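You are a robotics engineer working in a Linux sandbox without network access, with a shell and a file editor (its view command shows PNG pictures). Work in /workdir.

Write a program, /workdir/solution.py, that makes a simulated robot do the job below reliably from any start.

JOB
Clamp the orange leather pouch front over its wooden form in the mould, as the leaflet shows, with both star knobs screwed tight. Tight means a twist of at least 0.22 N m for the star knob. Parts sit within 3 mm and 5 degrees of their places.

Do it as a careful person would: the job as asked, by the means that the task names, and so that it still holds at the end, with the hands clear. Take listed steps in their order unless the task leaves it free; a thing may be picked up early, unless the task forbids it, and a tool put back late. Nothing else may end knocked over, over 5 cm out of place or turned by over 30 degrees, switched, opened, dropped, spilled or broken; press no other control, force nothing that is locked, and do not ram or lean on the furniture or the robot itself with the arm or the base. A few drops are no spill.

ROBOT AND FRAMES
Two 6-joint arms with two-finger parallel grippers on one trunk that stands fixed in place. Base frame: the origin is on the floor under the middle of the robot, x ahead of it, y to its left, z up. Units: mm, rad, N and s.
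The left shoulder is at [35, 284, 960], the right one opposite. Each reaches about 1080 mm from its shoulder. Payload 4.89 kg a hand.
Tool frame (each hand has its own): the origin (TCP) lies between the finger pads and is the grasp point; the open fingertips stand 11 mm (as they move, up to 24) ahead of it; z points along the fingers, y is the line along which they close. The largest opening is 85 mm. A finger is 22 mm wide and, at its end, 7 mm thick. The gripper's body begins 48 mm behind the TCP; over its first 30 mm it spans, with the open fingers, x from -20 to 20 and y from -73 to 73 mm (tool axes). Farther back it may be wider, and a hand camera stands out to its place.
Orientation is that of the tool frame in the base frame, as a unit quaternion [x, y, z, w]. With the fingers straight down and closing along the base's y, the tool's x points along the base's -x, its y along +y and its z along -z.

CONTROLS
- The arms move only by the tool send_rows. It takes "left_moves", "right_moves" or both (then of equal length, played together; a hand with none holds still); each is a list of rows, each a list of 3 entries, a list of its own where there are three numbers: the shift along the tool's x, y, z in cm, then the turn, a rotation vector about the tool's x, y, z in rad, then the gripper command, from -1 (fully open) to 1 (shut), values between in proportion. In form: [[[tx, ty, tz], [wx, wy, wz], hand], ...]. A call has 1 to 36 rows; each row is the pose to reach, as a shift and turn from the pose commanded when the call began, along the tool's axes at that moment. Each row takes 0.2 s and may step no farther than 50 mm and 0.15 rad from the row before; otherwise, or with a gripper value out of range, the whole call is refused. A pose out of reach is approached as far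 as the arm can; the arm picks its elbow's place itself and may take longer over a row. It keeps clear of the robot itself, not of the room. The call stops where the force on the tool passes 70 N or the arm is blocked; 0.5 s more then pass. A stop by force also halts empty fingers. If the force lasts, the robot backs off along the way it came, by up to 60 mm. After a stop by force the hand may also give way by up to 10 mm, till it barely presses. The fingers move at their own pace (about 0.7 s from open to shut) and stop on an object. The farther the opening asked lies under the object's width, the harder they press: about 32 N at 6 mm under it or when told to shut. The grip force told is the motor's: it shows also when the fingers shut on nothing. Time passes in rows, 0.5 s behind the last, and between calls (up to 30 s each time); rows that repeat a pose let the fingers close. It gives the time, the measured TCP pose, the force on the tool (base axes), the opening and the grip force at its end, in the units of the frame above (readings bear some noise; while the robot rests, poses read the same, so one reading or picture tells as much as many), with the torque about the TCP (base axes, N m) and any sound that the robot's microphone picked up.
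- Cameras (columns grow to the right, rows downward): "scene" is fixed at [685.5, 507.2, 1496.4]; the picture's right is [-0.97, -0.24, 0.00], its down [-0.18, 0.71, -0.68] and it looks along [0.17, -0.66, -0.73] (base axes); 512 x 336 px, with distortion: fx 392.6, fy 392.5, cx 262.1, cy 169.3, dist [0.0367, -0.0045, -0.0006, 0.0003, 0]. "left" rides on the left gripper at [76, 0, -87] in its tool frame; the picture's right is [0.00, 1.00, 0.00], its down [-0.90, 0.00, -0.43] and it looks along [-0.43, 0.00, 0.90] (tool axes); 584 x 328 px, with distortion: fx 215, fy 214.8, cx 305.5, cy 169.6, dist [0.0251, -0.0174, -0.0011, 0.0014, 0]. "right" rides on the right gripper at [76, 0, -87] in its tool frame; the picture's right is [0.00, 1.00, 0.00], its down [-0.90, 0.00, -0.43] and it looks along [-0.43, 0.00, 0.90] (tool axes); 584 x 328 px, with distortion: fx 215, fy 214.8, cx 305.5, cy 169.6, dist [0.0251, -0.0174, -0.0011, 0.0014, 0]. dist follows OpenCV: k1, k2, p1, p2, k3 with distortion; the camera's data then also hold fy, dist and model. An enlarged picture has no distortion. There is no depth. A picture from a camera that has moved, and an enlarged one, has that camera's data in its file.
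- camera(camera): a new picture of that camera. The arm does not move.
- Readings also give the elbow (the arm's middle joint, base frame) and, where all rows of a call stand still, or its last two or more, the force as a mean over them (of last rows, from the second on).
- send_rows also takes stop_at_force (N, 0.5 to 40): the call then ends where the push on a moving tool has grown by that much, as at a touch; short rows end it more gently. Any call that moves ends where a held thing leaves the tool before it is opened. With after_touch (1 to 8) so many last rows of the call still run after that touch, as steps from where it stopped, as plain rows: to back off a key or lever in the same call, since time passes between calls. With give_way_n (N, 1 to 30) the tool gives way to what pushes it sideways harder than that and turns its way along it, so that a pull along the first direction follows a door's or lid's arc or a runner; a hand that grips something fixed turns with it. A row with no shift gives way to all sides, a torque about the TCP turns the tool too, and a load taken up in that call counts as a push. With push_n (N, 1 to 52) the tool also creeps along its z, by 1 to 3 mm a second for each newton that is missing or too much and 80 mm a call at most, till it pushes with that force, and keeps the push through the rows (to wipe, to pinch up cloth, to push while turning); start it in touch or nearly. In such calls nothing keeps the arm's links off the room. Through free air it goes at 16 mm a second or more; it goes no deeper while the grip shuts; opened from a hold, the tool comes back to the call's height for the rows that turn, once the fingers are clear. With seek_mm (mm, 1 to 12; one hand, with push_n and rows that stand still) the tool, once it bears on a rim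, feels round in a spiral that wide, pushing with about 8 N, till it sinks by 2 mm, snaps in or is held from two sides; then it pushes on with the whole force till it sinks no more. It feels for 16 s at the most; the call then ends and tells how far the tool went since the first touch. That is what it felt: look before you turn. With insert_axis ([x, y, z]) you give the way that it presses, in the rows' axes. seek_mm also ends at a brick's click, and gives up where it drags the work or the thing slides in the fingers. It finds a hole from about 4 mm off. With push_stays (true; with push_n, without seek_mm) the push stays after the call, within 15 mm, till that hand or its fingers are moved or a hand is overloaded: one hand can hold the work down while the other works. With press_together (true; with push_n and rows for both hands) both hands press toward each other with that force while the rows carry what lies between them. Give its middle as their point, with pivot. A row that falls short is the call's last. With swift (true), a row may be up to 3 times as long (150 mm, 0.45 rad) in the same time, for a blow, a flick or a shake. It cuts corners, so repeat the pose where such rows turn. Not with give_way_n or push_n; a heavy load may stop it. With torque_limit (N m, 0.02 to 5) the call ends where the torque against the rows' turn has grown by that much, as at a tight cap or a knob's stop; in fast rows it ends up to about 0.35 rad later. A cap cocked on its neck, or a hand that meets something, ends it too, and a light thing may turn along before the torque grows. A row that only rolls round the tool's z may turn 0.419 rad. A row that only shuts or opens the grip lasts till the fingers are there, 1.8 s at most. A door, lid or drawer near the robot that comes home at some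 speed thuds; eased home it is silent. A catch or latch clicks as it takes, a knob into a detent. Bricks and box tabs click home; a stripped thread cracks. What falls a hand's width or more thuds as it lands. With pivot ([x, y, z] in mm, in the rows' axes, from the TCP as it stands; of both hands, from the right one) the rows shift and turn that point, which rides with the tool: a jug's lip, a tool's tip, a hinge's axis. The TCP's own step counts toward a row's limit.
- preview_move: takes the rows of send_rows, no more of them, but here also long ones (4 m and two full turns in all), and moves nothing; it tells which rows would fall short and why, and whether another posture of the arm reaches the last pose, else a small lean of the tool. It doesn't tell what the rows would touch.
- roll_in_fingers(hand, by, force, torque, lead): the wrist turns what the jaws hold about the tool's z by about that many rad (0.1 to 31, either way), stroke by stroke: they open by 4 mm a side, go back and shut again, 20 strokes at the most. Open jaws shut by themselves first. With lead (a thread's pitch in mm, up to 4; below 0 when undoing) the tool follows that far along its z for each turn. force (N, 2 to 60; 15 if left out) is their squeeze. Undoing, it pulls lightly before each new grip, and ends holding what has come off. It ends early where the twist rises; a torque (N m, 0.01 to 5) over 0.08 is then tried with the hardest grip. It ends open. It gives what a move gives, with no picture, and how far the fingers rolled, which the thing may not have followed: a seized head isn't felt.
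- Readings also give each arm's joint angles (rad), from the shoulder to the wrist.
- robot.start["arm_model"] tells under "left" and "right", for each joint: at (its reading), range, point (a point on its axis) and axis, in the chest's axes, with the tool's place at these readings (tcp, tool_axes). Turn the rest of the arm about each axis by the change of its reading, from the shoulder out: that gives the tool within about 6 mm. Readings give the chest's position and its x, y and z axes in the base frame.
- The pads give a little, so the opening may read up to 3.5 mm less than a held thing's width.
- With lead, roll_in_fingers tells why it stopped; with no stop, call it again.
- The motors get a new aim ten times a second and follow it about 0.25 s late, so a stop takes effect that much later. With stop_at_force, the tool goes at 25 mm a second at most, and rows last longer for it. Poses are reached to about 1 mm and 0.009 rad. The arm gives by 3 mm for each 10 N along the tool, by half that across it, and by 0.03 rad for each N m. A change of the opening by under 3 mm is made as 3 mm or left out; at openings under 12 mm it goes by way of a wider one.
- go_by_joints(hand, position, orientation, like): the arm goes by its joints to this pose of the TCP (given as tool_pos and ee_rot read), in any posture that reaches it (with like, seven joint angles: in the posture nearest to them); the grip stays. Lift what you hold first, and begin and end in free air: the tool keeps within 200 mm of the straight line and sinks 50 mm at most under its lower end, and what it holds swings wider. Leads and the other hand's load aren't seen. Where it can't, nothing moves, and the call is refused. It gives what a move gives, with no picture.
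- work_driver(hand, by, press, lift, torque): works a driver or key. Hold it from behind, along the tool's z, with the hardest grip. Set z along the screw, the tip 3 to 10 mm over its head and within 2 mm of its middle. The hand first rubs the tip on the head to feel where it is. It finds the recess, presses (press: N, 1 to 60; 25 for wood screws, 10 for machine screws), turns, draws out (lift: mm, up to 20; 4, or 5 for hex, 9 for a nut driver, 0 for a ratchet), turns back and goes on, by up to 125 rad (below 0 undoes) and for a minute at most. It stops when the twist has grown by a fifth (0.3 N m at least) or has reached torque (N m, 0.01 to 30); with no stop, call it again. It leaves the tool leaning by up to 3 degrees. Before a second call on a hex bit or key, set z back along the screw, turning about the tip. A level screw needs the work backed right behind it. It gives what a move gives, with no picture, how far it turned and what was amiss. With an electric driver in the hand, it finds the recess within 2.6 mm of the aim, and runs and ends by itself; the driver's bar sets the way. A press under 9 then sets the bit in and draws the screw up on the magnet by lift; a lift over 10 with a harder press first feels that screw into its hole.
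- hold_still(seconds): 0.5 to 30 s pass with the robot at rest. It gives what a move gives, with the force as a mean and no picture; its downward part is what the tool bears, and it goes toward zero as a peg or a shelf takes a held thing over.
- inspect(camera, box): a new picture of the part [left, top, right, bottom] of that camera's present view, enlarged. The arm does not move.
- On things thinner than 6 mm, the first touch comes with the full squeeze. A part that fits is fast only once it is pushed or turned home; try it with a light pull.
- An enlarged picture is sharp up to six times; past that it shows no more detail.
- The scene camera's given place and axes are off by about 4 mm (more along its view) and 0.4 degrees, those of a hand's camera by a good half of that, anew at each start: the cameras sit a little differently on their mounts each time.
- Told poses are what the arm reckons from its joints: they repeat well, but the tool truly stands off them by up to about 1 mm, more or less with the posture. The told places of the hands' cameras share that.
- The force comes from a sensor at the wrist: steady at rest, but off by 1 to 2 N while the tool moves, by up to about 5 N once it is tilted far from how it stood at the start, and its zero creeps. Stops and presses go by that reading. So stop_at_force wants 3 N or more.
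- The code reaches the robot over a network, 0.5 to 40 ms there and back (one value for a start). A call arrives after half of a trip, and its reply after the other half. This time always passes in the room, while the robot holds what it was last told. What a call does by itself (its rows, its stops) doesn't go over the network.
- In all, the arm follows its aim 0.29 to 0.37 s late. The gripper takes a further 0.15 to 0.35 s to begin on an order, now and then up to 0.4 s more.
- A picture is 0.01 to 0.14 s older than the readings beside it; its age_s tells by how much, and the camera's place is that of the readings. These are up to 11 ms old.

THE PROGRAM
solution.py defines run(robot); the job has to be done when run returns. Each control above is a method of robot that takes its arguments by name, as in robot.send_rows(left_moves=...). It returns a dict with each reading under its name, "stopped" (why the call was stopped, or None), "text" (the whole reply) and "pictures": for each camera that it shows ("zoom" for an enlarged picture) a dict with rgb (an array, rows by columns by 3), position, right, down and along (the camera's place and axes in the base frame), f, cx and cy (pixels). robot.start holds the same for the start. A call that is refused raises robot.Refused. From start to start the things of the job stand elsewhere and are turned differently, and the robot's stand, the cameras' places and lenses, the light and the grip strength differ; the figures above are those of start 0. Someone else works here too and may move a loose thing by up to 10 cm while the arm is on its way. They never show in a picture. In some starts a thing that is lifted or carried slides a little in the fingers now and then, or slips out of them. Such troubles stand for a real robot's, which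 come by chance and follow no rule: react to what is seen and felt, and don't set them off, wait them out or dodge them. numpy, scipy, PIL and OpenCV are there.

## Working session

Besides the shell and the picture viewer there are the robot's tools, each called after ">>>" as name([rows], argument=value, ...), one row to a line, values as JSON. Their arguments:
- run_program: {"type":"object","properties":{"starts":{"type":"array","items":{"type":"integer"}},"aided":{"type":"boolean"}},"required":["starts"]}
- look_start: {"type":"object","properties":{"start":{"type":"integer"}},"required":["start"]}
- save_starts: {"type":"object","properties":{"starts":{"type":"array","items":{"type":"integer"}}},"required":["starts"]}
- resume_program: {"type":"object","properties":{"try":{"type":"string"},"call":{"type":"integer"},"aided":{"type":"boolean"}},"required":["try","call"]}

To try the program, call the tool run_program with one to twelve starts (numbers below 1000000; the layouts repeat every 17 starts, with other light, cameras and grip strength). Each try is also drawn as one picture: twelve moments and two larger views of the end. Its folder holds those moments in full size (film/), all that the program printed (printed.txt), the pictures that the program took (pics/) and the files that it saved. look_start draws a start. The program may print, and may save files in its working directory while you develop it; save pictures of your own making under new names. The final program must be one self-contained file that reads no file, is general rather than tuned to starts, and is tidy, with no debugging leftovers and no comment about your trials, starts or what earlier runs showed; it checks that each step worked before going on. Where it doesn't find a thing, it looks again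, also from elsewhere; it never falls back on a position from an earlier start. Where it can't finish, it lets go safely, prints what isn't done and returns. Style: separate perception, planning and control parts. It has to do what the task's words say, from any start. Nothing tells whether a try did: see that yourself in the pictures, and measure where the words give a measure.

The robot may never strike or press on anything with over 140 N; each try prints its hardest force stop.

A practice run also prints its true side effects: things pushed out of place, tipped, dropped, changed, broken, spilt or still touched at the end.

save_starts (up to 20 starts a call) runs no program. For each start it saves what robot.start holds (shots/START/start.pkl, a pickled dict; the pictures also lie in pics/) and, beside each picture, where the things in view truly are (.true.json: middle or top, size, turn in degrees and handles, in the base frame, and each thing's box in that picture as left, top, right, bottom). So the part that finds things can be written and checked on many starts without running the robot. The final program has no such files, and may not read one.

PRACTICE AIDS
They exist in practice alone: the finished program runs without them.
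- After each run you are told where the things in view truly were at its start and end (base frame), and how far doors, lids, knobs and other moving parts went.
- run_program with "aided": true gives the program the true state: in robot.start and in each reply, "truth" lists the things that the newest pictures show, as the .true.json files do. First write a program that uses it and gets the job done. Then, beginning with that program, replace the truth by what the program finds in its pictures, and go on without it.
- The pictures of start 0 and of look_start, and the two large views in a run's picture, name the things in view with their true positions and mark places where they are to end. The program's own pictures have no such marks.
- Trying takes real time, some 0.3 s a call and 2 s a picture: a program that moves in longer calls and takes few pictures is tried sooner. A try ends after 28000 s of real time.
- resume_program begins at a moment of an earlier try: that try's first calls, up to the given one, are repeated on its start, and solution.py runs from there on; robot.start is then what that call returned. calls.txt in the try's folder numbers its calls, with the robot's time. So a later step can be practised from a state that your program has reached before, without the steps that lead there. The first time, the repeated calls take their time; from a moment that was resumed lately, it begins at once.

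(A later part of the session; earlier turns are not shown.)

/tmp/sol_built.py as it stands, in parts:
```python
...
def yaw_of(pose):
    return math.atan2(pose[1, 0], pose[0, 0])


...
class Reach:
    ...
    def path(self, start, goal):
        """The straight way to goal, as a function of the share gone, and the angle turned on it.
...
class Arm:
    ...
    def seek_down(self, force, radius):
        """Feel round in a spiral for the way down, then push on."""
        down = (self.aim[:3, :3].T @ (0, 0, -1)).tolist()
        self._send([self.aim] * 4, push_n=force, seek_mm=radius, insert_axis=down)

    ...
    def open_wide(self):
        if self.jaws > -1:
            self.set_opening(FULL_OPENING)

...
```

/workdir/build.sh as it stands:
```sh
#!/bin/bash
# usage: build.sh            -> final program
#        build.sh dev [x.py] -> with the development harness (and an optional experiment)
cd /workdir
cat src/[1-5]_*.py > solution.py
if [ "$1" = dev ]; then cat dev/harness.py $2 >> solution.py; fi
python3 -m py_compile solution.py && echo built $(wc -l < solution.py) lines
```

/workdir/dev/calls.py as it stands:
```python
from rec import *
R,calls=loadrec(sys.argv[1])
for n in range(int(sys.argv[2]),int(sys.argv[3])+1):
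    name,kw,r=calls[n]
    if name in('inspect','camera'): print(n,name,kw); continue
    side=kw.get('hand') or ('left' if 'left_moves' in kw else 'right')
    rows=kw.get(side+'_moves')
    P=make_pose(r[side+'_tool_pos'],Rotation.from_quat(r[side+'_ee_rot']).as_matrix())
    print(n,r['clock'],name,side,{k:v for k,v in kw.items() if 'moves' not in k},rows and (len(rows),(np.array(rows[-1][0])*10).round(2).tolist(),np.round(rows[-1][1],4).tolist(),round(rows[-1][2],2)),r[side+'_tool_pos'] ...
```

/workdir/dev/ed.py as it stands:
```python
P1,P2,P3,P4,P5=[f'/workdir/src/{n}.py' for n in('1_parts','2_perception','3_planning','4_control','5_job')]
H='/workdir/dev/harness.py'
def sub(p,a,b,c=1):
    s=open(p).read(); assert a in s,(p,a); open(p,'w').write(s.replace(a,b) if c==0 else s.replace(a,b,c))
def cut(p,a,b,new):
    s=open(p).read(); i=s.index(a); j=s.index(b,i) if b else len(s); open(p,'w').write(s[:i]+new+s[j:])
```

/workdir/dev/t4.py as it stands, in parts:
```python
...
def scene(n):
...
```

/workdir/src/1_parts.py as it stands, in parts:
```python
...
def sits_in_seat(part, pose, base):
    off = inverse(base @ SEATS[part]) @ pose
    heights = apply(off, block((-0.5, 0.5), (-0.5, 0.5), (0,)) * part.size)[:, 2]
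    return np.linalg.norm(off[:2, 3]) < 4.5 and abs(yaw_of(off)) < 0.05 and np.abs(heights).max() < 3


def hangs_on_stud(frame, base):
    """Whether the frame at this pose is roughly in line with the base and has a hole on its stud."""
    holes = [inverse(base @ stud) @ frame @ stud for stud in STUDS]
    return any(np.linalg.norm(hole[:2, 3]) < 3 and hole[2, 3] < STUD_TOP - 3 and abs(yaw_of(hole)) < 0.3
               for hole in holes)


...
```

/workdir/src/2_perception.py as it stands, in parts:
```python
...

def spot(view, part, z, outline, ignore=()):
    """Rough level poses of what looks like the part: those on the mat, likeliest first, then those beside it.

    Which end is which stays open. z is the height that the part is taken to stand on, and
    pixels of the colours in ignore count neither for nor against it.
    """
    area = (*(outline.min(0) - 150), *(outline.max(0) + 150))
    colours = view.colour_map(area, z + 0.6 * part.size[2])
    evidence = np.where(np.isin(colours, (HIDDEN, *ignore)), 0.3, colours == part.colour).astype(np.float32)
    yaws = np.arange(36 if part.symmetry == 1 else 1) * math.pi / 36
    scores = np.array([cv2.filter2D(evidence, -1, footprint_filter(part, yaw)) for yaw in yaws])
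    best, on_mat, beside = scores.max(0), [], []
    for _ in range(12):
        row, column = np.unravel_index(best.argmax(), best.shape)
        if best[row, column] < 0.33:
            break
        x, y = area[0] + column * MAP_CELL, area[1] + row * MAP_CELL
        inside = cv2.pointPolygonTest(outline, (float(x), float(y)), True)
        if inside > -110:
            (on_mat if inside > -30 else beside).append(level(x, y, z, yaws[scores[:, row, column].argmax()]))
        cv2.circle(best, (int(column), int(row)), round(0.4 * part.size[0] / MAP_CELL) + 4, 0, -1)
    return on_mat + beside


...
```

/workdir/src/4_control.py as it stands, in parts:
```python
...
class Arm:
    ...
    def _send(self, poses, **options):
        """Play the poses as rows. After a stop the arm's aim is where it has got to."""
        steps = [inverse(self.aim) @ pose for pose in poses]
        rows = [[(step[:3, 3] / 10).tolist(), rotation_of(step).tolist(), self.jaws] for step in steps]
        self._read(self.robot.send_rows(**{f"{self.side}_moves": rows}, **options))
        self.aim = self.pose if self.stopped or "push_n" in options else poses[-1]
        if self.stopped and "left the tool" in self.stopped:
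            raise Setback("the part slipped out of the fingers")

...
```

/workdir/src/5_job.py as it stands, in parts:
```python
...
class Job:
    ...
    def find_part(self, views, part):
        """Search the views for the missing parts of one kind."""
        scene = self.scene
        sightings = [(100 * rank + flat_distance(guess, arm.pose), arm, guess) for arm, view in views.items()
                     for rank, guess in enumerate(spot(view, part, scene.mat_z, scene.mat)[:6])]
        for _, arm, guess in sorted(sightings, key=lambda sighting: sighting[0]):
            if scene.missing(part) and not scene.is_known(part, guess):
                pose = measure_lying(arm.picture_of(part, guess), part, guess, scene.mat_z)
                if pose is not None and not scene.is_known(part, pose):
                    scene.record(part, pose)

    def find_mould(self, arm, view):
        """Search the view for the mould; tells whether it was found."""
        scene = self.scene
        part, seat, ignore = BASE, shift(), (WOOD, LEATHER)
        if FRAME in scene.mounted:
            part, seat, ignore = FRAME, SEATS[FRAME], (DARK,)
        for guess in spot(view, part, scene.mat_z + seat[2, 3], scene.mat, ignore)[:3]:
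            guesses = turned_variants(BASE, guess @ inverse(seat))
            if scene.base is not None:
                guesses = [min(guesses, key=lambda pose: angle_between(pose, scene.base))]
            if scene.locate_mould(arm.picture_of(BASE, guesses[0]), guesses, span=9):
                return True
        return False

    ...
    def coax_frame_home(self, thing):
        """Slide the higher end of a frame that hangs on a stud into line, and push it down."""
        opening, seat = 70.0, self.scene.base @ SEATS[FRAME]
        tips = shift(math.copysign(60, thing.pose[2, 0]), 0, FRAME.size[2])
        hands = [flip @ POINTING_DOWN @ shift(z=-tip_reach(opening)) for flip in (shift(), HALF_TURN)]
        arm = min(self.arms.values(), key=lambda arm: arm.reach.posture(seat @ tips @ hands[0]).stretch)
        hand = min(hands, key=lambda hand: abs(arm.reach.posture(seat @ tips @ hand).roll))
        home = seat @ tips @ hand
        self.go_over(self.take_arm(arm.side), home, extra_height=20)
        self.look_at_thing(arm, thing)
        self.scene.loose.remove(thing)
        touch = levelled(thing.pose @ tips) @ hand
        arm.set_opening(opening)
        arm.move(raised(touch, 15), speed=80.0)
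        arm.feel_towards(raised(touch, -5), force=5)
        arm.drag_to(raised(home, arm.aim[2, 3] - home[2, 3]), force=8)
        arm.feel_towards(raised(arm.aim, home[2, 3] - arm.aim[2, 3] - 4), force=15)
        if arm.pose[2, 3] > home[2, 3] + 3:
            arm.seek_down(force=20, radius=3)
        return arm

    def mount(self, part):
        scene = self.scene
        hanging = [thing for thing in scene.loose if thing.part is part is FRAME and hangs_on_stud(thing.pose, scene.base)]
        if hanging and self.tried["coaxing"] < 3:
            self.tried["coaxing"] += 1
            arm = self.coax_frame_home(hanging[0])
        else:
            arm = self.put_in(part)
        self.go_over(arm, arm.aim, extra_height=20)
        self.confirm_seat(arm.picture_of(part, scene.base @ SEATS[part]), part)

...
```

View /tmp/o.png

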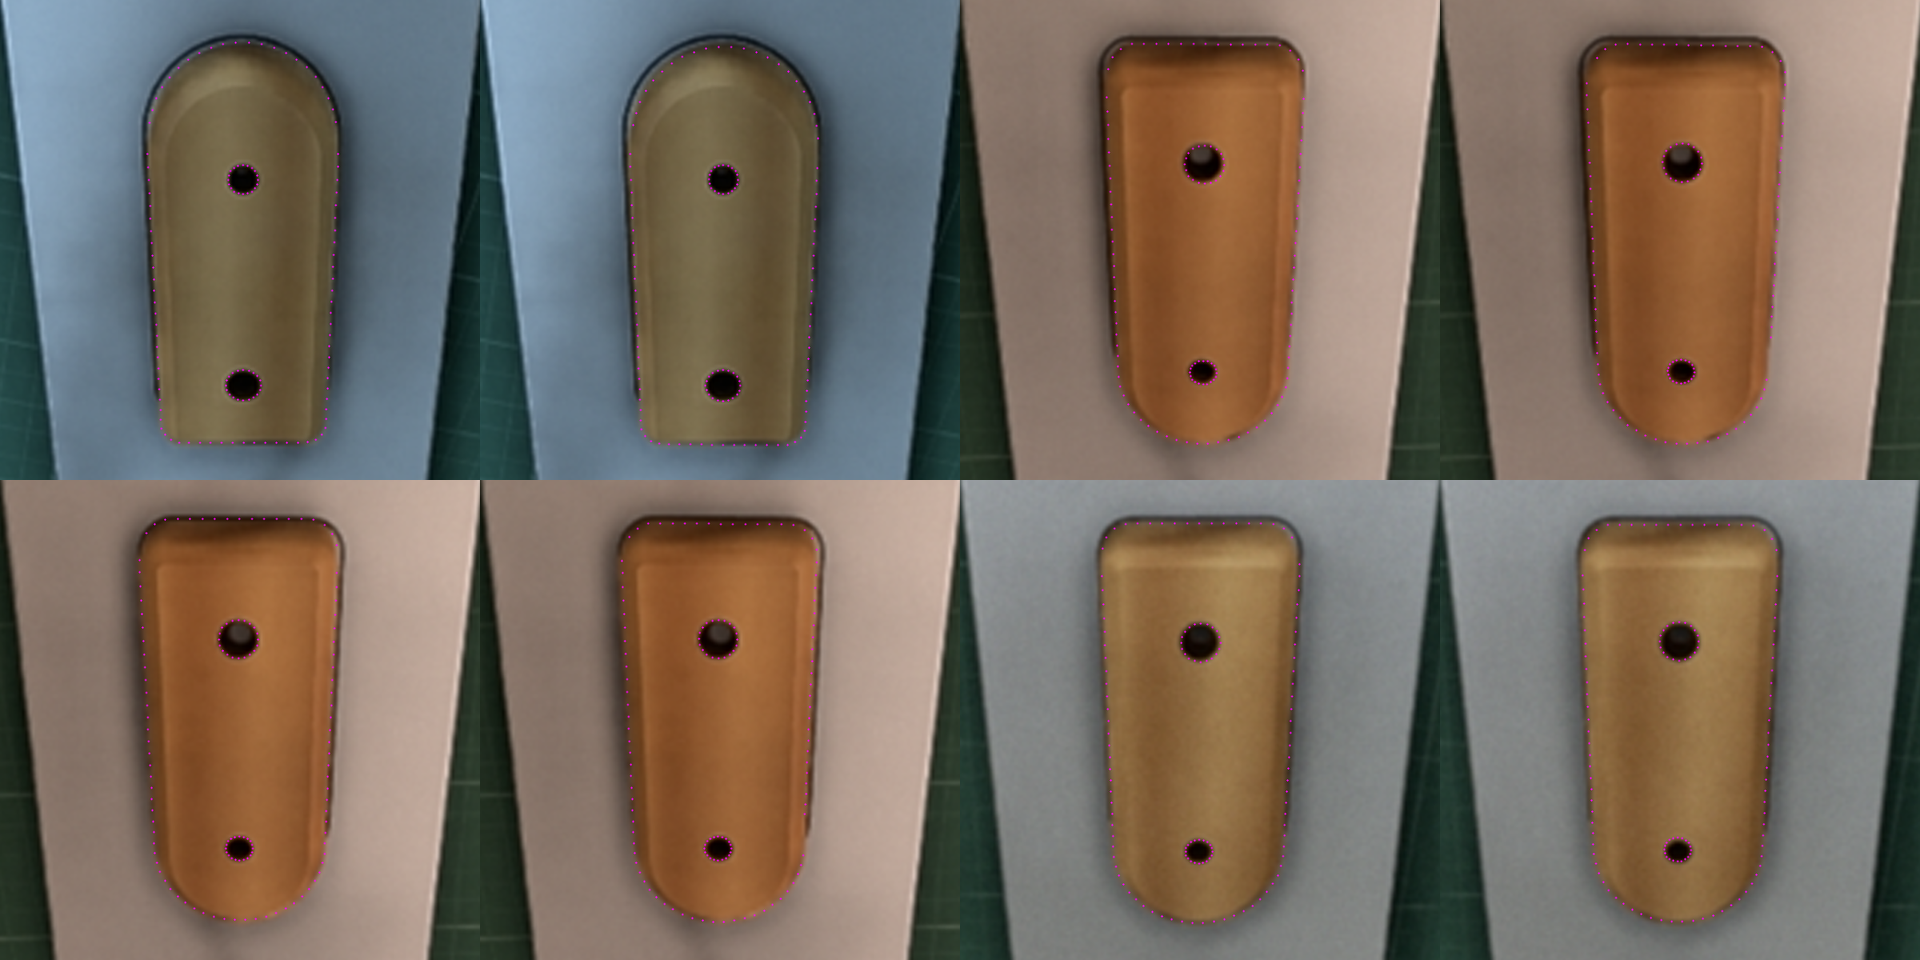

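```bash
cd /workdir && sed -n '/^\[18[0-9]/,/^\[42[0-9]/p' runs/017_start8/log.txt | grep -E "PLAN|held|Setback|left the|mould T|felt" | cut -c1-230 | tail -62
```

```text
[192  337.3]   held pouch front tool-in-part [-0.6  0.1 27. ] change [ 0.6  0.5 -0. ] rot [ 0.  -0.1  0. ]
[195  341.4]   held pouch front tool-in-part [-1.   0.3 26.5] change [ 0.1 -0.3  0.3] rot [-0.   0.5  0.2]
[196  344.6]    ~ send_rows left [770.2, 106.4, 841.1] F [0.0, 0.9, 0.3] T [-0.15, 0.0, 0.0] gap 8.2 ['stopped in row 13 (left hand): the held thing left the tool']
[196  344.6] Setback: the part slipped out of the fingers.
[205  356.2]   mould True (743.6 -57.3 750.6 yaw 86.9 tilt 0.0)
[210  356.2] PLAN pouch front right into_mould=True cost 0.65 grasp [ 0. -0. 27.] lean 0.00 goal (743.6 -57.3 768.6 yaw 86.9 tilt 0.0)
[213  364.8]   mould True (744.8 -59.1 752.2 yaw 87.1 tilt 0.0)
[213  364.8] Setback: the form does not sit in its place.
[213  364.8] PLAN form right into_mould=False cost 4.49 grasp [-0.  0. 28.] lean 0.04 goal (880.0 -55.0 752.2 yaw 90.0 tilt 0.0)
[220  380.5]   held form tool-in-part [ 1.   0.1 28.3] change [-0.7 -0.2  0.3] rot [ 0.1  0.  -0.1]
[222  385.4]   felt False: part in base frame (0.8 0.6 48.0 yaw -0.3 tilt 0.1) F [-0.5  0.5 -1.5]
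[224  386.9]   held form tool-in-part [ 1.1  0.1 28. ] change [-0.2 -0.   0.3] rot [-0. -0.  0.]
[226  389.1]   held form tool-in-part [ 1.2  0.1 27.9] change [-0.1 -0.   0.1] rot [-0.   0.1  0. ]
[228  395.9]   felt True: part in base frame (10.8 -135.4 0.9 yaw 3.0 tilt 0.2) F [-0.1  1.1  1.6]
[230  399.5] PLAN form right into_mould=True cost 0.18 grasp [ 0. -0. 28.] lean 0.00 goal (744.8 -59.1 770.2 yaw 87.1 tilt 0.0)
[234  409.1]   mould True (744.4 -58.7 752.3 yaw 87.1 tilt 0.0)
[240  418.1]   held form tool-in-part [-1.  -0.4 28.3] change [ 0.9  0.1 -0.7] rot [-0.1 -0.1  0. ]
[243  422.3]   held form tool-in-part [-1.1 -0.  33.4] change [ 0.  -0.4 -5. ] rot [ 0.   0.1 -0. ]
[247  427.4]   held form tool-in-part [-1.  -0.  33.6] change [-0.2 -0.  -0.2] rot [-0.   0.2  0.1]
[249  432.5]   felt True: part in base frame (0.1 -0.5 18.7 yaw 0.0 tilt 0.0) F [-0.3  0.9  0.5]
[254  438.9] PLAN pouch front left into_mould=True cost 0.64 grasp [ 0. -0. 27.] lean 0.00 goal (744.4 -58.7 770.3 yaw 87.1 tilt 0.0)
[257  447.1]   mould True (743.4 -56.2 752.3 yaw 87.0 tilt 0.0)
[263  459.0]   held pouch front tool-in-part [-0.2 -0.7 26.4] change [0.3 0.4 0.3] rot [ 0.3 -0.1  0. ]
[266  463.3]   held pouch front tool-in-part [-0.4  0.3 26.7] change [ 0.  -0.9  0.1] rot [-0.2  0.2  0.3]
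[269  471.8]   held pouch front tool-in-part [-0.4 -0.1 31.2] change [-0.3  0.  -4.5] rot [-0.6  0.5  0. ]
[271  477.0]   felt True: part in base frame (-0.5 -0.2 17.6 yaw -0.0 tilt 0.4) F [-0.4 -0.1  0.8]
[276  483.8] PLAN clamp frame right into_mould=True cost 0.80 grasp [-0. 39. 26.] lean 0.00 goal (743.4 -56.2 773.3 yaw 87.0 tilt 0.0)
[279  491.8]   mould True (743.8 -57.2 751.9 yaw 87.1 tilt 0.0)
[286  505.9]   held clamp frame tool-in-part [ 0.6 39.2 26.2] change [-0.5  0.1 -0.2] rot [ 0.  -0.1 -0.1]
[288  509.0]    ~ send_rows right [785.6, -302.5, 840.8] F [0.4, 0.6, -0.7] T [-0.07, 0.07, 0.01] gap 0.0 ['stopped in row 6 (right hand): the held thing left the tool']
[288  509.0] Setback: the part slipped out of the fingers.
[297  521.8]   mould True (743.9 -57.0 750.7 yaw 86.9 tilt 0.0)
[301  521.8] PLAN clamp frame right into_mould=True cost 0.80 grasp [ -0. -39.  26.] lean 0.00 goal (743.9 -57.0 771.7 yaw 86.9 tilt 0.0)
[304  529.5]   mould True (744.0 -57.4 752.6 yaw 87.1 tilt 0.0)
[311  543.6]   held clamp frame tool-in-part [  0.6 -38.8  26.3] change [-0.6 -0.1 -0.4] rot [ 0.1 -0.2  0.1]
[313  546.7]    ~ send_rows right [710.8, -301.2, 842.2] F [-0.1, 0.7, -0.6] T [-0.08, 0.01, 0.01] gap 0.0 ['stopped in row 6 (right hand): the held thing left the tool']
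[313  546.7] Setback: the part slipped out of the fingers.
[322  559.7]   mould True (743.8 -57.1 750.6 yaw 86.9 tilt 0.0)
[326  559.7] PLAN clamp frame right into_mould=True cost 1.03 grasp [  0. -39.  26.] lean 0.00 goal (743.8 -57.1 771.6 yaw 86.9 tilt 0.0)
[329  567.7]   mould True (744.2 -59.3 752.6 yaw 87.0 tilt 0.0)
[336  582.2]   held clamp frame tool-in-part [ -0.2 -38.9  26.2] change [ 0.6  0.2 -0.3] rot [ 0.  -0.  -0.1]
[339  585.9]   held clamp frame tool-in-part [ -0.2 -39.   26. ] change [-0.1 -0.   0.3] rot [0.1 0.  0.2]
[341  592.6]    ~ send_rows right [754.6, -148.3, 841.9] F [-0.1, 0.8, 0.1] T [-0.11, -0.02, 0.02] gap 0.0 ['stopped in row 6 (right hand): the held thing left the tool']
[341  592.6] Setback: the part slipped out of the fingers.
[350  604.4]   mould True (744.2 -57.1 749.8 yaw 87.0 tilt 0.0)
[353  604.4] PLAN clamp frame right into_mould=False cost 5.20 grasp [ 0. 39. 26.] lean 0.12 goal (775.0 140.0 749.8 yaw 180.0 tilt 0.0)
[360  619.5]   held clamp frame tool-in-part [-0.9 39.  26.5] change [ 0.4  0.1 -0.2] rot [-0.1 -0.  -0.1]
[362  623.8]   felt False: part in base frame (-151.4 -0.0 46.4 yaw 75.9 tilt 6.9) F [ 0.   0.7 -1.2]
[364  625.5]   held clamp frame tool-in-part [-1.  39.  26.4] change [0.1 0.1 0. ] rot [-0.   0.1 -0. ]
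[366  628.9]   held clamp frame tool-in-part [-1.  39.  26.5] change [-0.  -0.  -0.1] rot [-0. -0.  0.]
[368  635.5]   felt True: part in base frame (198.0 -20.7 3.2 yaw 92.8 tilt 0.2) F [-0.4  0.5  1. ]
[370  639.1] PLAN clamp frame left into_mould=True cost 0.39 grasp [  0. -39.  26.] lean 0.00 goal (744.2 -57.1 770.8 yaw 87.0 tilt 0.0)
[374  649.5]   mould True (743.3 -56.2 752.2 yaw 86.9 tilt 0.0)
[380  660.3]   held clamp frame tool-in-part [  0.1 -39.7  25.5] change [-0.5  0.2  0.3] rot [-0.1 -0.3 -0.1]
[383  664.0]   held clamp frame tool-in-part [  0.  -38.9  25.7] change [ 0.  -0.7 -0.1] rot [0.1 0.1 0. ]
[385  669.5]    ~ send_rows left [781.5, -20.2, 841.3] F [-0.7, 0.1, 0.2] T [-0.04, -0.11, 0.0] gap 0.0 ['stopped in row 17 (left hand): the held thing left the tool']
[385  669.5] Setback: the part slipped out of the fingers.
[399  682.0]   mould True (527.5 -19.2 746.7 yaw 90.1 tilt 0.0)
[402  682.0] PLAN clamp frame left into_mould=True cost 0.34 grasp [ 0. 39. 26.] lean 0.25 goal (527.5 -19.2 767.7 yaw 90.1 tilt 0.0)
[413  698.5]   mould True (525.6 235.8 744.7 yaw 90.0 tilt 0.0)
[416  698.5] Setback: the mould is no longer where it was.
[416  698.5] PLAN clamp frame left into_mould=True cost 0.54 grasp [ -0. -39.  26.] lean 0.24 goal (525.6 235.8 765.7 yaw 90.0 tilt 0.0)
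```

```bash
cd /workdir && cat > /tmp/e1.py <<'EOF'
import sys; sys.path.insert(0,'/workdir/dev')
from ed import *
sub(P1,"abs(yaw_of(off)) < 0.05 and np.abs(heights).max() < 3","abs(yaw_of(off)) < 0.05 and -7 < heights.min() <= heights.max() < 4")
sub(P1,"abs(yaw_of(hole)) < 0.3","abs(yaw_of(hole)) < 0.1")
sub(P2,'''def spot(view, part, z, outline, ignore=()):
    """Rough level poses of what looks like the part: those on the mat, likeliest first, then those beside it.

    Which end is which stays open. z is the height that the part is taken to stand on, and
    pixels of the colours in ignore count neither for nor against it.
    """''','''def spot(view, part, z, outline, beyond, ignore=()):
    """Rough level poses of what looks like the part: on the mat, likeliest first, then up to beyond mm beside it.

    Which end is which stays open. z is the height that the part is taken to stand on, and
    pixels of the colours in ignore count neither for nor against it.
    """''')
sub(P2,"if inside > -110:","if inside > -beyond:")
sub(P5,"spot(view, part, scene.mat_z, scene.mat)[:6]","spot(view, part, scene.mat_z, scene.mat, beyond=110)[:6]")
sub(P5,"spot(view, part, scene.mat_z + seat[2, 3], scene.mat, ignore)[:3]","spot(view, part, scene.mat_z + seat[2, 3], scene.mat, beyond=0, ignore=ignore)[:3]")
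sub(P4,'''if self.stopped and "left the tool" in self.stopped:''','''if self.stopped and "left the tool" in self.stopped and self.jaws > 0.99:''')
sub(P5,'''            arm.seek_down(force=20, radius=3)
        return arm''','''            arm.seek_down(force=20, radius=3)
        arm.open_wide()
        return arm''')
sub(P5,'''        if hanging and self.tried["coaxing"] < 3:
            self.tried["coaxing"] += 1
''','''        self.tried["coaxing"] += len(hanging)
        if hanging and self.tried["coaxing"] % 3:
''')
EOF
python3 /tmp/e1.py; grep -n "spot(" dev/*.py | head; grep -n "def footprint_filter" -A0 src/2_perception.py
```

```text
128:def footprint_filter(part, yaw):
```

```bash
cd /workdir && ./build.sh dev dev/exp_frame.py
```

```text
built 1889 lines
```

>>> run_program(starts=[1,8,11,16,20,24,25,30,3,13,15,5])

```text
start 1: the program ran to its end; ended at 180 s after 123 calls; force stops 0; side effects: none; picture: runs/018_start1/film.png
truly, at the start (base frame, mm): mould base middle [828.0, -192.0, 775.0], turned -96.0 degrees; pouch form middle [691.0, 92.0, 764.0], turned -90.0 degrees; moulded pouch front middle [796.0, 92.0, 766.0], turned -90.0 degrees; clamp frame middle [696.0, -378.0, 768.0], turned -90.0 degrees; star knob middle [801.0, -338.0, 764.0], turned -90.0 degrees; star knob middle [805.0, -403.0, 764.0], turned -122.0 degrees; pouch mould board middle [731.0, -128.0, 751.0], turned -90.0 degrees
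truly, at the end (base frame, mm): mould base middle [828.0, -192.0, 775.0], turned -97.0 degrees; pouch form middle [828.0, -192.0, 782.0], turned -97.0 degrees; moulded pouch front middle [827.0, -191.0, 784.0], turned -97.0 degrees; clamp frame middle [828.0, -192.0, 779.0], turned -97.0 degrees; star knob middle [801.0, -338.0, 764.0], turned -90.0 degrees; star knob middle [805.0, -403.0, 764.0], turned -122.0 degrees
[72] FAULT clamp frame (-1.1 13.0 50.8 yaw 8.5 tilt 0.3)
[73] Setback: dropped on purpose.
[80]    on mould: clamp frame (-0.6 13.1 41.4 yaw 9.0 tilt 14.1)
[123] Done: the pouch front is clamped over its form and both star knobs are tight.

start 8: the program ran to its end; ended at 310 s after 158 calls; force stops 0; side effects: none; picture: runs/018_start8/film.png
truly, at the start (base frame, mm): mould base middle [744.0, -57.0, 775.0], turned 87.0 degrees; pouch form middle [769.0, 176.0, 764.0], turned 76.0 degrees; moulded pouch front middle [854.0, 168.0, 766.0], turned -91.0 degrees; clamp frame middle [746.0, -301.0, 768.0], turned -91.0 degrees; star knob middle [866.0, -273.0, 764.0], turned -101.0 degrees; star knob middle [850.0, -342.0, 764.0], turned -91.0 degrees
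truly, at the end (base frame, mm): mould base middle [744.0, -58.0, 775.0], turned 87.0 degrees; pouch form middle [744.0, -58.0, 782.0], turned 87.0 degrees; moulded pouch front middle [743.0, -58.0, 784.0], turned 87.0 degrees; clamp frame middle [744.0, -58.0, 779.0], turned 87.0 degrees; star knob middle [866.0, -274.0, 764.0], turned -101.0 degrees; star knob middle [851.0, -342.0, 764.0], turned -91.0 degrees
[76] FAULT clamp frame (0.4 -5.1 51.4 yaw 3.7 tilt 0.3)
[77] Setback: dropped on purpose.
[84]    on mould: clamp frame (-0.3 -3.9 35.3 yaw 2.6 tilt 8.7)
[96] COAXED
[98] Setback: the right hand fell short of its pose.
[103]    on mould: clamp frame (-0.4 -3.4 35.1 yaw 1.0 tilt 8.7)
[115] COAXED
[118]    on mould: clamp frame (-0.4 -2.4 34.9 yaw 1.0 tilt 8.6)
[118] Setback: the clamp frame does not sit in its place.
[158] Done: the pouch front is clamped over its form and both star knobs are tight.

start 11: the program ran to its end; ended at 166 s after 111 calls; force stops 0; side effects: none; picture: runs/018_start11/film.png
truly, at the start (base frame, mm): mould base middle [782.0, -73.0, 775.0], turned -24.0 degrees; pouch form middle [749.0, 135.0, 764.0], turned -90.0 degrees; moulded pouch front middle [854.0, 135.0, 766.0], turned -90.0 degrees; clamp frame middle [755.0, -335.0, 768.0], turned -90.0 degrees; star knob middle [860.0, -295.0, 764.0], turned -90.0 degrees; star knob middle [860.0, -375.0, 764.0], turned -90.0 degrees; pouch mould board middle [789.0, -85.0, 751.0], turned -90.0 degrees
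truly, at the end (base frame, mm): mould base middle [782.0, -73.0, 775.0], turned -24.0 degrees; pouch form middle [782.0, -73.0, 782.0], turned -24.0 degrees; moulded pouch front middle [782.0, -72.0, 784.0], turned -24.0 degrees; clamp frame middle [782.0, -72.0, 779.0], turned -24.0 degrees; star knob middle [860.0, -295.0, 764.0], turned -90.0 degrees; star knob middle [860.0, -375.0, 764.0], turned -90.0 degrees
[42] Setback: the pouch front is not to be seen in the fingers.
[50] Setback: the pouch front is no longer where it was.
[88] FAULT clamp frame (0.3 -2.1 51.4 yaw 1.9 tilt 0.3)
[89] Setback: dropped on purpose.
[96]    on mould: clamp frame (0.2 -2.0 33.2 yaw 1.5 tilt 8.9)
[107] COAXED
[111] Done: the pouch front is clamped over its form and both star knobs are tight.

start 16: the program ran to its end; ended at 155 s after 92 calls; force stops 0; side effects: none; picture: runs/018_start16/film.png
truly, at the start (base frame, mm): mould base middle [721.0, -174.0, 775.0], turned 2.0 degrees; pouch form middle [733.0, 111.0, 764.0], turned -173.0 degrees; moulded pouch front middle [846.0, 92.0, 766.0], turned -90.0 degrees; clamp frame middle [746.0, -378.0, 768.0], turned -90.0 degrees; star knob middle [851.0, -338.0, 764.0], turned -90.0 degrees; star knob middle [851.0, -418.0, 764.0], turned -90.0 degrees; pouch mould board middle [781.0, -128.0, 751.0], turned -90.0 degrees
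truly, at the end (base frame, mm): mould base middle [721.0, -174.0, 775.0], turned 2.0 degrees; pouch form middle [721.0, -174.0, 782.0], turned 2.0 degrees; moulded pouch front middle [721.0, -173.0, 784.0], turned 2.0 degrees; clamp frame middle [720.0, -174.0, 779.0], turned 3.0 degrees; star knob middle [851.0, -338.0, 764.0], turned -90.0 degrees; star knob middle [851.0, -418.0, 764.0], turned -90.0 degrees
[75] FAULT clamp frame (0.0 -1.2 51.1 yaw 1.0 tilt 0.1)
[76] Setback: dropped on purpose.
[92] Done: the pouch front is clamped over its form and both star knobs are tight.

start 20: the program ran to its end; ended at 199 s after 123 calls; force stops 0; side effects: none; picture: runs/018_start20/film.png
truly, at the start (base frame, mm): mould base middle [762.0, -39.0, 775.0], turned 0.0 degrees; pouch form middle [746.0, 140.0, 764.0], turned -90.0 degrees; moulded pouch front middle [851.0, 140.0, 766.0], turned -90.0 degrees; clamp frame middle [750.0, -330.0, 768.0], turned -90.0 degrees; star knob middle [855.0, -290.0, 764.0], turned -90.0 degrees; star knob middle [861.0, -346.0, 764.0], turned -160.0 degrees; pouch mould board middle [785.0, -80.0, 751.0], turned -90.0 degrees
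truly, at the end (base frame, mm): mould base middle [762.0, -39.0, 775.0], turned 0.0 degrees; pouch form middle [763.0, -39.0, 782.0], turned 0.0 degrees; moulded pouch front middle [762.0, -40.0, 784.0], turned -1.0 degrees; clamp frame middle [763.0, -39.0, 779.0], turned 0.0 degrees; star knob middle [855.0, -290.0, 764.0], turned -90.0 degrees; star knob middle [861.0, -346.0, 764.0], turned -160.0 degrees
[72] FAULT clamp frame (0.9 -12.6 51.2 yaw 8.4 tilt 0.1)
[73] Setback: dropped on purpose.
[80]    on mould: clamp frame (0.6 -11.2 41.6 yaw 8.2 tilt 13.9)
[123] Done: the pouch front is clamped over its form and both star knobs are tight.

start 24: the program ran to its end; ended at 220 s after 142 calls; force stops 0; side effects: none; picture: runs/018_start24/film.png
truly, at the start (base frame, mm): mould base middle [859.0, -158.0, 775.0], turned -91.0 degrees; pouch form middle [801.0, 63.0, 764.0], turned -91.0 degrees; moulded pouch front middle [906.0, 62.0, 766.0], turned -91.0 degrees; clamp frame middle [801.0, -407.0, 768.0], turned -91.0 degrees; star knob middle [903.0, -378.0, 764.0], turned 59.0 degrees; star knob middle [908.0, -467.0, 764.0], turned 38.0 degrees; pouch mould board middle [839.0, -158.0, 751.0], turned -91.0 degrees
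truly, at the end (base frame, mm): mould base middle [859.0, -158.0, 775.0], turned -91.0 degrees; pouch form middle [859.0, -157.0, 782.0], turned -91.0 degrees; moulded pouch front middle [859.0, -157.0, 784.0], turned -91.0 degrees; clamp frame middle [859.0, -157.0, 779.0], turned -90.0 degrees; star knob middle [903.0, -378.0, 764.0], turned 59.0 degrees; star knob middle [908.0, -467.0, 764.0], turned 38.0 degrees
[89] FAULT clamp frame (-1.4 13.1 51.3 yaw 8.6 tilt 0.2)
[90] Setback: dropped on purpose.
[99]    on mould: clamp frame (-2.5 11.7 39.6 yaw 9.2 tilt 14.3)
[142] Done: the pouch front is clamped over its form and both star knobs are tight.

start 25: the program ran to its end; ended at 168 s after 99 calls; force stops 0; side effects: none; picture: runs/018_start25/film.png
truly, at the start (base frame, mm): mould base middle [744.0, -57.0, 775.0], turned 87.0 degrees; pouch form middle [769.0, 176.0, 764.0], turned 76.0 degrees; moulded pouch front middle [854.0, 168.0, 766.0], turned -91.0 degrees; clamp frame middle [746.0, -301.0, 768.0], turned -91.0 degrees; star knob middle [866.0, -273.0, 764.0], turned -101.0 degrees; star knob middle [850.0, -342.0, 764.0], turned -91.0 degrees
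truly, at the end (base frame, mm): mould base middle [744.0, -57.0, 775.0], turned 87.0 degrees; pouch form middle [744.0, -57.0, 782.0], turned 87.0 degrees; moulded pouch front middle [743.0, -58.0, 784.0], turned 88.0 degrees; clamp frame middle [744.0, -57.0, 779.0], turned 88.0 degrees; star knob middle [866.0, -273.0, 764.0], turned -101.0 degrees; star knob middle [850.0, -342.0, 764.0], turned -91.0 degrees
[76] FAULT clamp frame (-0.2 3.0 50.5 yaw 1.8 tilt 0.2)
[77] Setback: dropped on purpose.
[84]    on mould: clamp frame (1.1 3.2 35.0 yaw 2.4 tilt 8.9)
[95] COAXED
[99] Done: the pouch front is clamped over its form and both star knobs are tight.

start 30: the program ran to its end; ended at 210 s after 119 calls; force stops 0; side effects: none; picture: runs/018_start30/film.png
truly, at the start (base frame, mm): mould base middle [767.0, -47.0, 775.0], turned 89.0 degrees; pouch form middle [791.0, 142.0, 764.0], turned -90.0 degrees; moulded pouch front middle [896.0, 142.0, 766.0], turned -90.0 degrees; clamp frame middle [796.0, -328.0, 768.0], turned -90.0 degrees; star knob middle [901.0, -288.0, 764.0], turned -90.0 degrees; star knob middle [901.0, -368.0, 764.0], turned -90.0 degrees
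truly, at the end (base frame, mm): mould base middle [767.0, -47.0, 775.0], turned 89.0 degrees; pouch form middle [767.0, -47.0, 782.0], turned 89.0 degrees; moulded pouch front middle [766.0, -47.0, 784.0], turned 89.0 degrees; clamp frame middle [767.0, -48.0, 779.0], turned 89.0 degrees; star knob middle [901.0, -288.0, 764.0], turned -90.0 degrees; star knob middle [901.0, -368.0, 764.0], turned -90.0 degrees
[22] Setback: the form is not to be seen in the fingers.
[31] Setback: the form is no longer where it was.
[96] FAULT clamp frame (0.7 1.8 51.0 yaw -0.6 tilt 0.1)
[97] Setback: dropped on purpose.
[104]    on mould: clamp frame (-0.5 3.4 34.4 yaw -0.7 tilt 8.7)
[115] COAXED
[119] Done: the pouch front is clamped over its form and both star knobs are tight.

start 3: the program ran to its end; ended at 227 s after 146 calls; force stops 0; side effects: none; picture: runs/018_start3/film.png
truly, at the start (base frame, mm): mould base middle [762.0, -39.0, 775.0], turned 0.0 degrees; pouch form middle [746.0, 140.0, 764.0], turned -90.0 degrees; moulded pouch front middle [851.0, 140.0, 766.0], turned -90.0 degrees; clamp frame middle [750.0, -330.0, 768.0], turned -90.0 degrees; star knob middle [855.0, -290.0, 764.0], turned -90.0 degrees; star knob middle [861.0, -346.0, 764.0], turned -160.0 degrees; pouch mould board middle [785.0, -80.0, 751.0], turned -90.0 degrees
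truly, at the end (base frame, mm): mould base middle [762.0, -39.0, 775.0], turned 0.0 degrees; pouch form middle [762.0, -39.0, 782.0], turned 0.0 degrees; moulded pouch front middle [763.0, -39.0, 784.0], turned 0.0 degrees; clamp frame middle [763.0, -38.0, 779.0], turned 0.0 degrees; star knob middle [855.0, -290.0, 764.0], turned -90.0 degrees; star knob middle [861.0, -346.0, 764.0], turned -160.0 degrees
[72] FAULT clamp frame (1.4 13.7 51.0 yaw -8.4 tilt 0.3)
[73] Setback: dropped on purpose.
[80]    on mould: clamp frame (2.4 12.9 40.0 yaw -9.2 tilt 14.3)
[111] Setback: the part slipped out of the fingers.
[146] Done: the pouch front is clamped over its form and both star knobs are tight.

start 13: the program ran to its end; ended at 180 s after 101 calls; force stops 0; side effects: none; picture: runs/018_start13/film.png
truly, at the start (base frame, mm): mould base middle [767.0, -47.0, 775.0], turned 89.0 degrees; pouch form middle [791.0, 142.0, 764.0], turned -90.0 degrees; moulded pouch front middle [896.0, 142.0, 766.0], turned -90.0 degrees; clamp frame middle [796.0, -328.0, 768.0], turned -90.0 degrees; star knob middle [901.0, -288.0, 764.0], turned -90.0 degrees; star knob middle [901.0, -368.0, 764.0], turned -90.0 degrees
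truly, at the end (base frame, mm): mould base middle [767.0, -47.0, 775.0], turned 89.0 degrees; pouch form middle [767.0, -46.0, 782.0], turned 89.0 degrees; moulded pouch front middle [766.0, -47.0, 784.0], turned 89.0 degrees; clamp frame middle [767.0, -48.0, 779.0], turned 89.0 degrees; star knob middle [901.0, -288.0, 764.0], turned -90.0 degrees; star knob middle [901.0, -368.0, 764.0], turned -90.0 degrees
[78] FAULT clamp frame (-0.4 1.5 50.6 yaw -1.0 tilt 0.1)
[79] Setback: dropped on purpose.
[86]    on mould: clamp frame (-0.5 1.6 34.6 yaw -0.9 tilt 8.8)
[97] COAXED
[101] Done: the pouch front is clamped over its form and both star knobs are tight.

start 15: the program ran to its end; ended at 251 s after 153 calls; force stops 0; side effects: none; picture: runs/018_start15/film.png
truly, at the start (base frame, mm): mould base middle [720.0, -57.0, 775.0], turned 24.0 degrees; pouch form middle [693.0, 177.0, 764.0], turned -91.0 degrees; moulded pouch front middle [826.0, 165.0, 766.0], turned -118.0 degrees; clamp frame middle [690.0, -293.0, 768.0], turned -91.0 degrees; star knob middle [796.0, -254.0, 764.0], turned -91.0 degrees; star knob middle [811.0, -336.0, 764.0], turned 21.0 degrees; pouch mould board middle [730.0, -43.0, 751.0], turned -91.0 degrees
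truly, at the end (base frame, mm): mould base middle [720.0, -57.0, 775.0], turned 24.0 degrees; pouch form middle [721.0, -57.0, 782.0], turned 24.0 degrees; moulded pouch front middle [721.0, -56.0, 784.0], turned 23.0 degrees; clamp frame middle [721.0, -57.0, 779.0], turned 24.0 degrees; star knob middle [796.0, -254.0, 764.0], turned -91.0 degrees; star knob middle [811.0, -336.0, 764.0], turned 21.0 degrees
[25] Setback: the part slipped out of the fingers.
[69] Setback: the pouch front is not to be seen in the fingers.
[78] Setback: the pouch front is no longer where it was.
[117] FAULT clamp frame (0.1 2.7 51.3 yaw 1.8 tilt 0.1)
[118] Setback: dropped on purpose.
[125]    on mould: clamp frame (-0.2 1.9 34.4 yaw 2.0 tilt 8.8)
[137] COAXED
[140]    on mould: clamp frame (-0.5 1.6 34.4 yaw 1.4 tilt 8.9)
[140] Setback: the clamp frame does not sit in its place.
[149] COAXED
[153] Done: the pouch front is clamped over its form and both star knobs are tight.

start 5: the program ran to its end; ended at 177 s after 110 calls; force stops 0; side effects: none; picture: runs/018_start5/film.png
truly, at the start (base frame, mm): mould base middle [768.0, 4.0, 775.0], turned 162.0 degrees; pouch form middle [795.0, 225.0, 764.0], turned -91.0 degrees; moulded pouch front middle [929.0, 224.0, 766.0], turned -105.0 degrees; clamp frame middle [793.0, -245.0, 768.0], turned -91.0 degrees; star knob middle [899.0, -206.0, 764.0], turned -91.0 degrees; star knob middle [914.0, -274.0, 764.0], turned 36.0 degrees; pouch mould board middle [831.0, 5.0, 751.0], turned -91.0 degrees
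truly, at the end (base frame, mm): mould base middle [768.0, 4.0, 775.0], turned 162.0 degrees; pouch form middle [768.0, 4.0, 782.0], turned 162.0 degrees; moulded pouch front middle [768.0, 3.0, 784.0], turned 162.0 degrees; clamp frame middle [769.0, 3.0, 779.0], turned 162.0 degrees; star knob middle [899.0, -206.0, 764.0], turned -91.0 degrees; star knob middle [914.0, -274.0, 764.0], turned 36.0 degrees
[41] Setback: the fingers met something on the way down to the pouch front.
[49] Setback: the pouch front is no longer where it was.
[87] FAULT clamp frame (-0.0 2.4 50.8 yaw -1.6 tilt 0.3)
[88] Setback: dropped on purpose.
[95]    on mould: clamp frame (2.7 1.7 33.1 yaw -1.1 tilt 8.4)
[106] COAXED
[110] Done: the pouch front is clamped over its form and both star knobs are tight.
```

```bash
cd /workdir/dev && python3 calls.py 018_start8 89 98 | cut -c1-300; python3 calls.py 018_start8 108 116 | cut -c1-300;  python3 calls.py 018_start15 130 138 | cut -c1-300; python3 calls.py 018_start13 92 98 | cut -c1-300; sed -n '/^\[118/,/^\[135/p' ../runs/018_start8/log.txt | cut -c1-220
```

```text
89 inspect {'camera': 'right', 'box': [202, 86, 384, 289]}
90 150.3 send_rows right {} (2, [0.0, 0.0, 0.0], [0.0, 0.0, 0.0], -0.65) [741.1, -116.6, 887.8] [-0.0014  0.0014] yaw -92.59 F [0.4, 0.5, 0.0] T [-0.07, 0.05, 0.02] gap 70.0 q6 -1.288
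91 152.4 send_rows right {} (7, [-2.07, -5.88, 47.89], [0.0004, 0.0004, -0.0484], -0.65) [746.8, -115.2, 839.9] [-0.0014  0.0014] yaw -90.16 F [-0.2, 0.7, 0.4] T [-0.1, -0.03, 0.02] gap 70.0 q6 -1.33
92 154.6 send_rows right {'stop_at_force': 5} (7, [0.0, -0.0, 20.0], [0.0, 0.0, -0.0], -0.65) [747.2, -115.1, 824.7] [-0.0014  0.0014] yaw -90.16 F [-0.1, 0.6, 1.2] T [-0.07, -0.07, 0.03] gap 70.4 q6 -1.33
93 158.3 send_rows right {'push_n': 8} (10, [1.95, 5.91, 0.0], [0.0, 0.0, 0.0477], -0.65) [741.3, -116.1, 824.4] [ 0.0057 -0.0001] yaw -92.92 F [0.3, 1.0, 7.7] T [-0.2, 0.12, 0.03] gap 72.4 q6 -1.281
94 159.8 send_rows right {'stop_at_force': 15} (9, [0.0, 0.15, 26.5], [0.0, 0.0, 0.0], -0.65) [742.0, -115.8, 825.6] [-0.0001 -0.0028] yaw -92.92 F [-1.5, 0.3, 4.9] T [-0.1, 0.05, 0.0] gap 68.0 q6 -1.279
95 177.3 send_rows right {'push_n': 20, 'seek_mm': 3, 'insert_axis': [0.00014394904203911827, 0.005653998484536474, 0.9999840056619955]} (4, [0.0, 0.0, 0.0], [0.0, 0.0, 0.0], -0.65) [741.4, -113.4, 823.9] [-0.0029 -0.0847] yaw -93.90 F [-1.1, 1.3, 19.5] T [-0.22, 0.08, 0.04] gap 69.7 q6 -1.234
96 179.5 send_rows right {} (2, [0.0, 0.0, 0.0], [0.0, 0.0, 0.0], -1.0) [741.1, -113.5, 824.6] [-0.0016 -0.089 ] yaw -93.91 F [0.2, 0.5, -0.3] T [-0.09, 0.05, 0.02] gap 85.3 q6 -1.232
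97 181.2 send_rows right {} (5, [3.69, -0.13, -43.37], [0.0, 0.0, 0.0], -1.0) [740.1, -114.6, 857.6] [-0.0041 -0.0805] yaw -93.90 F [0.3, 0.5, -1.3] T [-0.1, 0.06, 0.0] gap 85.3 q6 -1.236
98 182.8 send_rows right {} (4, [-2.53, 0.09, -20.29], [0.0, 0.0, 0.0], -1.0) [739.9, -111.1, 877.2] [-0.0041 -0.0805] yaw -93.90 F [0.5, 0.3, -0.7] T [-0.06, 0.09, 0.0] gap 85.3 q6 -1.23
108 inspect {'camera': 'right', 'box': [207, 89, 388, 289]}
109 199.2 send_rows right {} (2, [0.0, 0.0, 0.0], [0.0, 0.0, 0.0], -0.65) [741.2, -117.0, 888.1] [-0.0057 -0.0027] yaw -92.75 F [0.1, 0.5, 0.0] T [-0.07, 0.03, 0.03] gap 70.4 q6 -1.285
110 201.3 send_rows right {} (7, [-2.03, -3.48, 48.12], [0.0014, -0.0007, -0.0164], -0.65) [744.9, -115.0, 839.9] [ 0.0013 -0.0043] yaw -92.27 F [0.2, 0.6, -0.1] T [-0.08, 0.04, 0.02] gap 70.4 q6 -1.292
111 203.5 send_rows right {'stop_at_force': 5} (7, [-0.0, -0.0, 20.0], [0.0, -0.0, -0.0], -0.65) [745.4, -115.1, 824.6] [ 0.0013 -0.0043] yaw -92.27 F [0.1, 0.9, 1.2] T [-0.1, -0.02, 0.02] gap 70.4 q6 -1.292
112 205.8 send_rows right {'push_n': 8} (8, [1.99, 3.45, 0.0], [0.0, -0.0, 0.0172], -0.65) [742.1, -116.0, 824.9] [0.0001 0.0028] yaw -92.75 F [0.8, 3.5, 5.6] T [-0.09, 0.05, 0.04] gap 70.4 q6 -1.286
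113 207.4 send_rows right {'stop_at_force': 15} (10, [0.08, -0.0, 27.0], [0.0, 0.0, 0.0], -0.65) [742.2, -115.7, 825.9] [ 0.0028 -0.0029] yaw -92.76 F [-0.9, 2.9, 5.1] T [-0.16, 0.07, 0.04] gap 66.0 q6 -1.283
114 224.8 send_rows right {'push_n': 20, 'seek_mm': 3, 'insert_axis': [0.00282721403449841, -6.798110125385138e-05, 0.9999960011116913]} (4, [0.0, 0.0, 0.0], [0.0, 0.0, 0.0], -0.65) [740.2, -112.2, 823.9] [ 0.0013 -0.0043] yaw -93.24 F [0.2, 2.7, 7.2] T [-0.14, 0.14, -0.01] gap 70.7 q6 -1.269
115 227.1 send_rows right {} (2, [0.0, 0.0, 0.0], [0.0, 0.0, 0.0], -1.0) [740.0, -112.2, 824.3] [ 0.0013 -0.0043] yaw -93.24 F [0.4, 0.4, -0.2] T [-0.06, 0.07, 0.01] gap 85.3 q6 -1.269
116 228.8 send_rows right {} (5, [0.18, -0.07, -43.53], [0.0, 0.0, 0.0], -1.0) [740.0, -114.1, 864.2] [ 0.0013 -0.0043] yaw -93.24 F [0.3, 0.4, -1.0] T [-0.06, 0.06, 0.0] gap 85.3 q6 -1.271
130 inspect {'camera': 'right', 'box': [197, 0, 409, 232]}
131 208.4 send_rows right {} (2, [0.0, 0.0, 0.0], [0.0, 0.0, 0.0], -0.65) [775.0, -32.8, 887.1] [-0.002  -0.0004] yaw -156.21 F [0.2, -0.7, 0.7] T [0.11, 0.01, 0.01] gap 70.4 q6 -0.086
132 210.4 send_rows right {} (7, [2.87, 4.15, 48.15], [0.0001, -0.0005, -0.0349], -0.65) [771.0, -30.1, 838.9] [-0.0019 -0.0004] yaw -154.23 F [0.1, -0.4, 0.9] T [0.07, 0.01, 0.01] gap 70.4 q6 -0.115
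133 212.6 send_rows right {'stop_at_force': 5} (7, [-0.0, -0.0, 20.0], [0.0, -0.0, -0.0], -0.65) [771.3, -29.9, 824.5] [-0.0019 -0.0004] yaw -154.23 F [-0.6, -0.8, 1.7] T [0.13, -0.04, 0.02] gap 70.4 q6 -0.115
134 215.1 send_rows right {'push_n': 8} (9, [-2.87, -4.25, -0.0], [0.0, -0.0, 0.0336], -0.65) [774.1, -31.9, 823.8] [0.0007 0.0063] yaw -155.76 F [-4.8, 0.0, 7.9] T [0.2, 0.05, 0.06] gap 72.3 q6 -0.094
135 216.6 send_rows right {'stop_at_force': 15} (9, [0.08, -0.14, 26.16], [0.0, 0.0, 0.0], -0.65) [774.9, -31.4, 826.6] [0.0074 0.0036] yaw -155.76 F [-4.8, -0.1, 11.1] T [0.13, -0.01, 0.04] gap 62.7 q6 -0.093
136 218.9 send_rows right {'push_n': 20, 'seek_mm': 3, 'insert_axis': [0.0032140908300469524, -0.00544476580910939, 0.9999800118729475]} (4, [0.0, 0.0, 0.0], [0.0, 0.0, 0.0], -0.65) [775.2, -33.4, 826.5] [0.0253 0.0157] yaw -155.74 F [-2.1, -3.0, 7.4] T [-0.04, -0.07, -0.01] gap 62.7 q6 -0.094
137 220.9 send_rows right {} (2, [0.0, 0.0, 0.0], [0.0, 0.0, 0.0], -1.0) [775.1, -33.3, 826.1] [0.0253 0.0157] yaw -155.74 F [0.2, -0.3, 0.4] T [0.04, 0.03, 0.0] gap 85.1 q6 -0.094
138 222.6 send_rows right {} (5, [-1.2, 0.16, -40.65], [0.0, 0.0, 0.0], -1.0) [775.8, -32.3, 865.0] [0.0253 0.0157] yaw -155.74 F [0.0, -0.6, 0.0] T [0.11, 0.01, -0.01] gap 85.1 q6 -0.094
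92 162.2 send_rows right {} (2, [0.0, 0.0, 0.0], [0.0, 0.0, 0.0], -0.65) [765.3, -107.1, 887.1] [-0.     -0.0028] yaw -91.13 F [-1.0, -0.3, 0.2] T [0.03, -0.16, 0.0] gap 70.4 q6 -1.307
93 164.3 send_rows right {} (7, [-2.21, 1.99, 47.99], [-0.0, -0.0007, 0.0158], -0.65) [763.8, -105.0, 839.2] [-0.0015 -0.0042] yaw -92.19 F [-0.1, 0.2, -0.4] T [-0.03, -0.02, 0.01] gap 70.4 q6 -1.286
94 166.5 send_rows right {'stop_at_force': 5} (7, [-0.0, 0.0, 20.0], [-0.0, -0.0, 0.0], -0.65) [764.1, -104.8, 824.4] [-0.0015 -0.0042] yaw -92.19 F [0.1, 0.5, 1.0] T [-0.06, -0.04, 0.01] gap 70.4 q6 -1.286
95 168.8 send_rows right {'push_n': 8} (8, [2.13, -2.14, 0.0], [-0.0, -0.0, -0.0155], -0.65) [765.6, -107.4, 813.4] [-0.     -0.0028] yaw -91.13 F [-0.2, 0.4, -0.2] T [-0.05, -0.03, 0.01] gap 70.4 q6 -1.307
96 170.7 send_rows right {'stop_at_force': 15} (6, [-0.04, 0.0, 15.54], [0.0, 0.0, 0.0], -0.65) [765.6, -107.4, 800.6] [-0.     -0.0028] yaw -91.13 F [-0.5, -0.5, 4.3] T [0.04, 0.06, 0.02] gap 70.4 q6 -1.309
97 172.6 send_rows right {} (2, [0.0, 0.0, 0.0], [0.0, 0.0, 0.0], -1.0) [765.7, -107.4, 800.7] [-0.     -0.0028] yaw -91.13 F [0.2, -0.1, 0.1] T [0.03, 0.02, 0.01] gap 85.1 q6 -1.309
98 174.5 send_rows right {} (6, [0.2, -0.0, -69.53], [0.0, 0.0, 0.0], -1.0) [765.8, -107.5, 868.0] [-0.     -0.0028] yaw -91.13 F [0.2, 0.0, -0.4] T [-0.01, 0.02, -0.01] gap 85.1 q6 -1.309
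[118  230.3]   lying clamp frame guess (744.3 -57.2 773.4 yaw 87.1 tilt 0.0) -> (746.6 -57.7 787.3 yaw 88.1 tilt 8.6)
[118  230.3]    on mould: clamp frame (-0.4 -2.4 34.9 yaw 1.0 tilt 8.6)
[118  230.3] Setback: the clamp frame does not sit in its place.
[118  230.3] PLAN clamp frame left into_mould=False cost 9.27 grasp [-80.   0.  26.] lean 0.15 goal (760.0 185.0 752.4 yaw 135.0 tilt 0.0)
[121  240.8]   lying clamp frame guess (746.6 -57.7 787.3 yaw 88.1 tilt 8.6) -> (746.7 -56.4 786.7 yaw 88.0 tilt 8.8)
[125  247.3]   held clamp frame tool-in-part [-79.9  -0.9  26.3] change [ 0.2 -0.5  0.1] rot [ 0.1 -0.1 -0. ]
[127  252.7]   felt False: part in base frame (0.7 -3.1 63.9 yaw 1.0 tilt 8.9) F [-0.7  0.  -0.6]
[129  254.2]   held clamp frame tool-in-part [-80.1  -0.8  26.5] change [ 0.1 -0.1  0. ] rot [-0.1 -0.   0. ]
[131  257.8]   held clamp frame tool-in-part [-80.1  -0.9  26.5] change [-0.  0.  0.] rot [ 0.  0. -0.]
[133  264.9]    ~ send_rows left [817.9, 128.7, 779.3] F [-1.2, 0.6, 1.6] T [-0.12, -0.2, -0.01] gap 49.6 ['stopped in row 25 (left hand): TOUCH']
[133  264.9]   felt True: part in base frame (242.5 -4.1 0.6 yaw 47.9 tilt 0.2) F [-1.2  0.6  1.6]
[135  268.5] PLAN clamp frame left into_mould=True cost 0.21 grasp [  0. -39.  26.] lean 0.00 goal (744.3 -57.2 773.4 yaw 87.1 tilt 0.0)
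```

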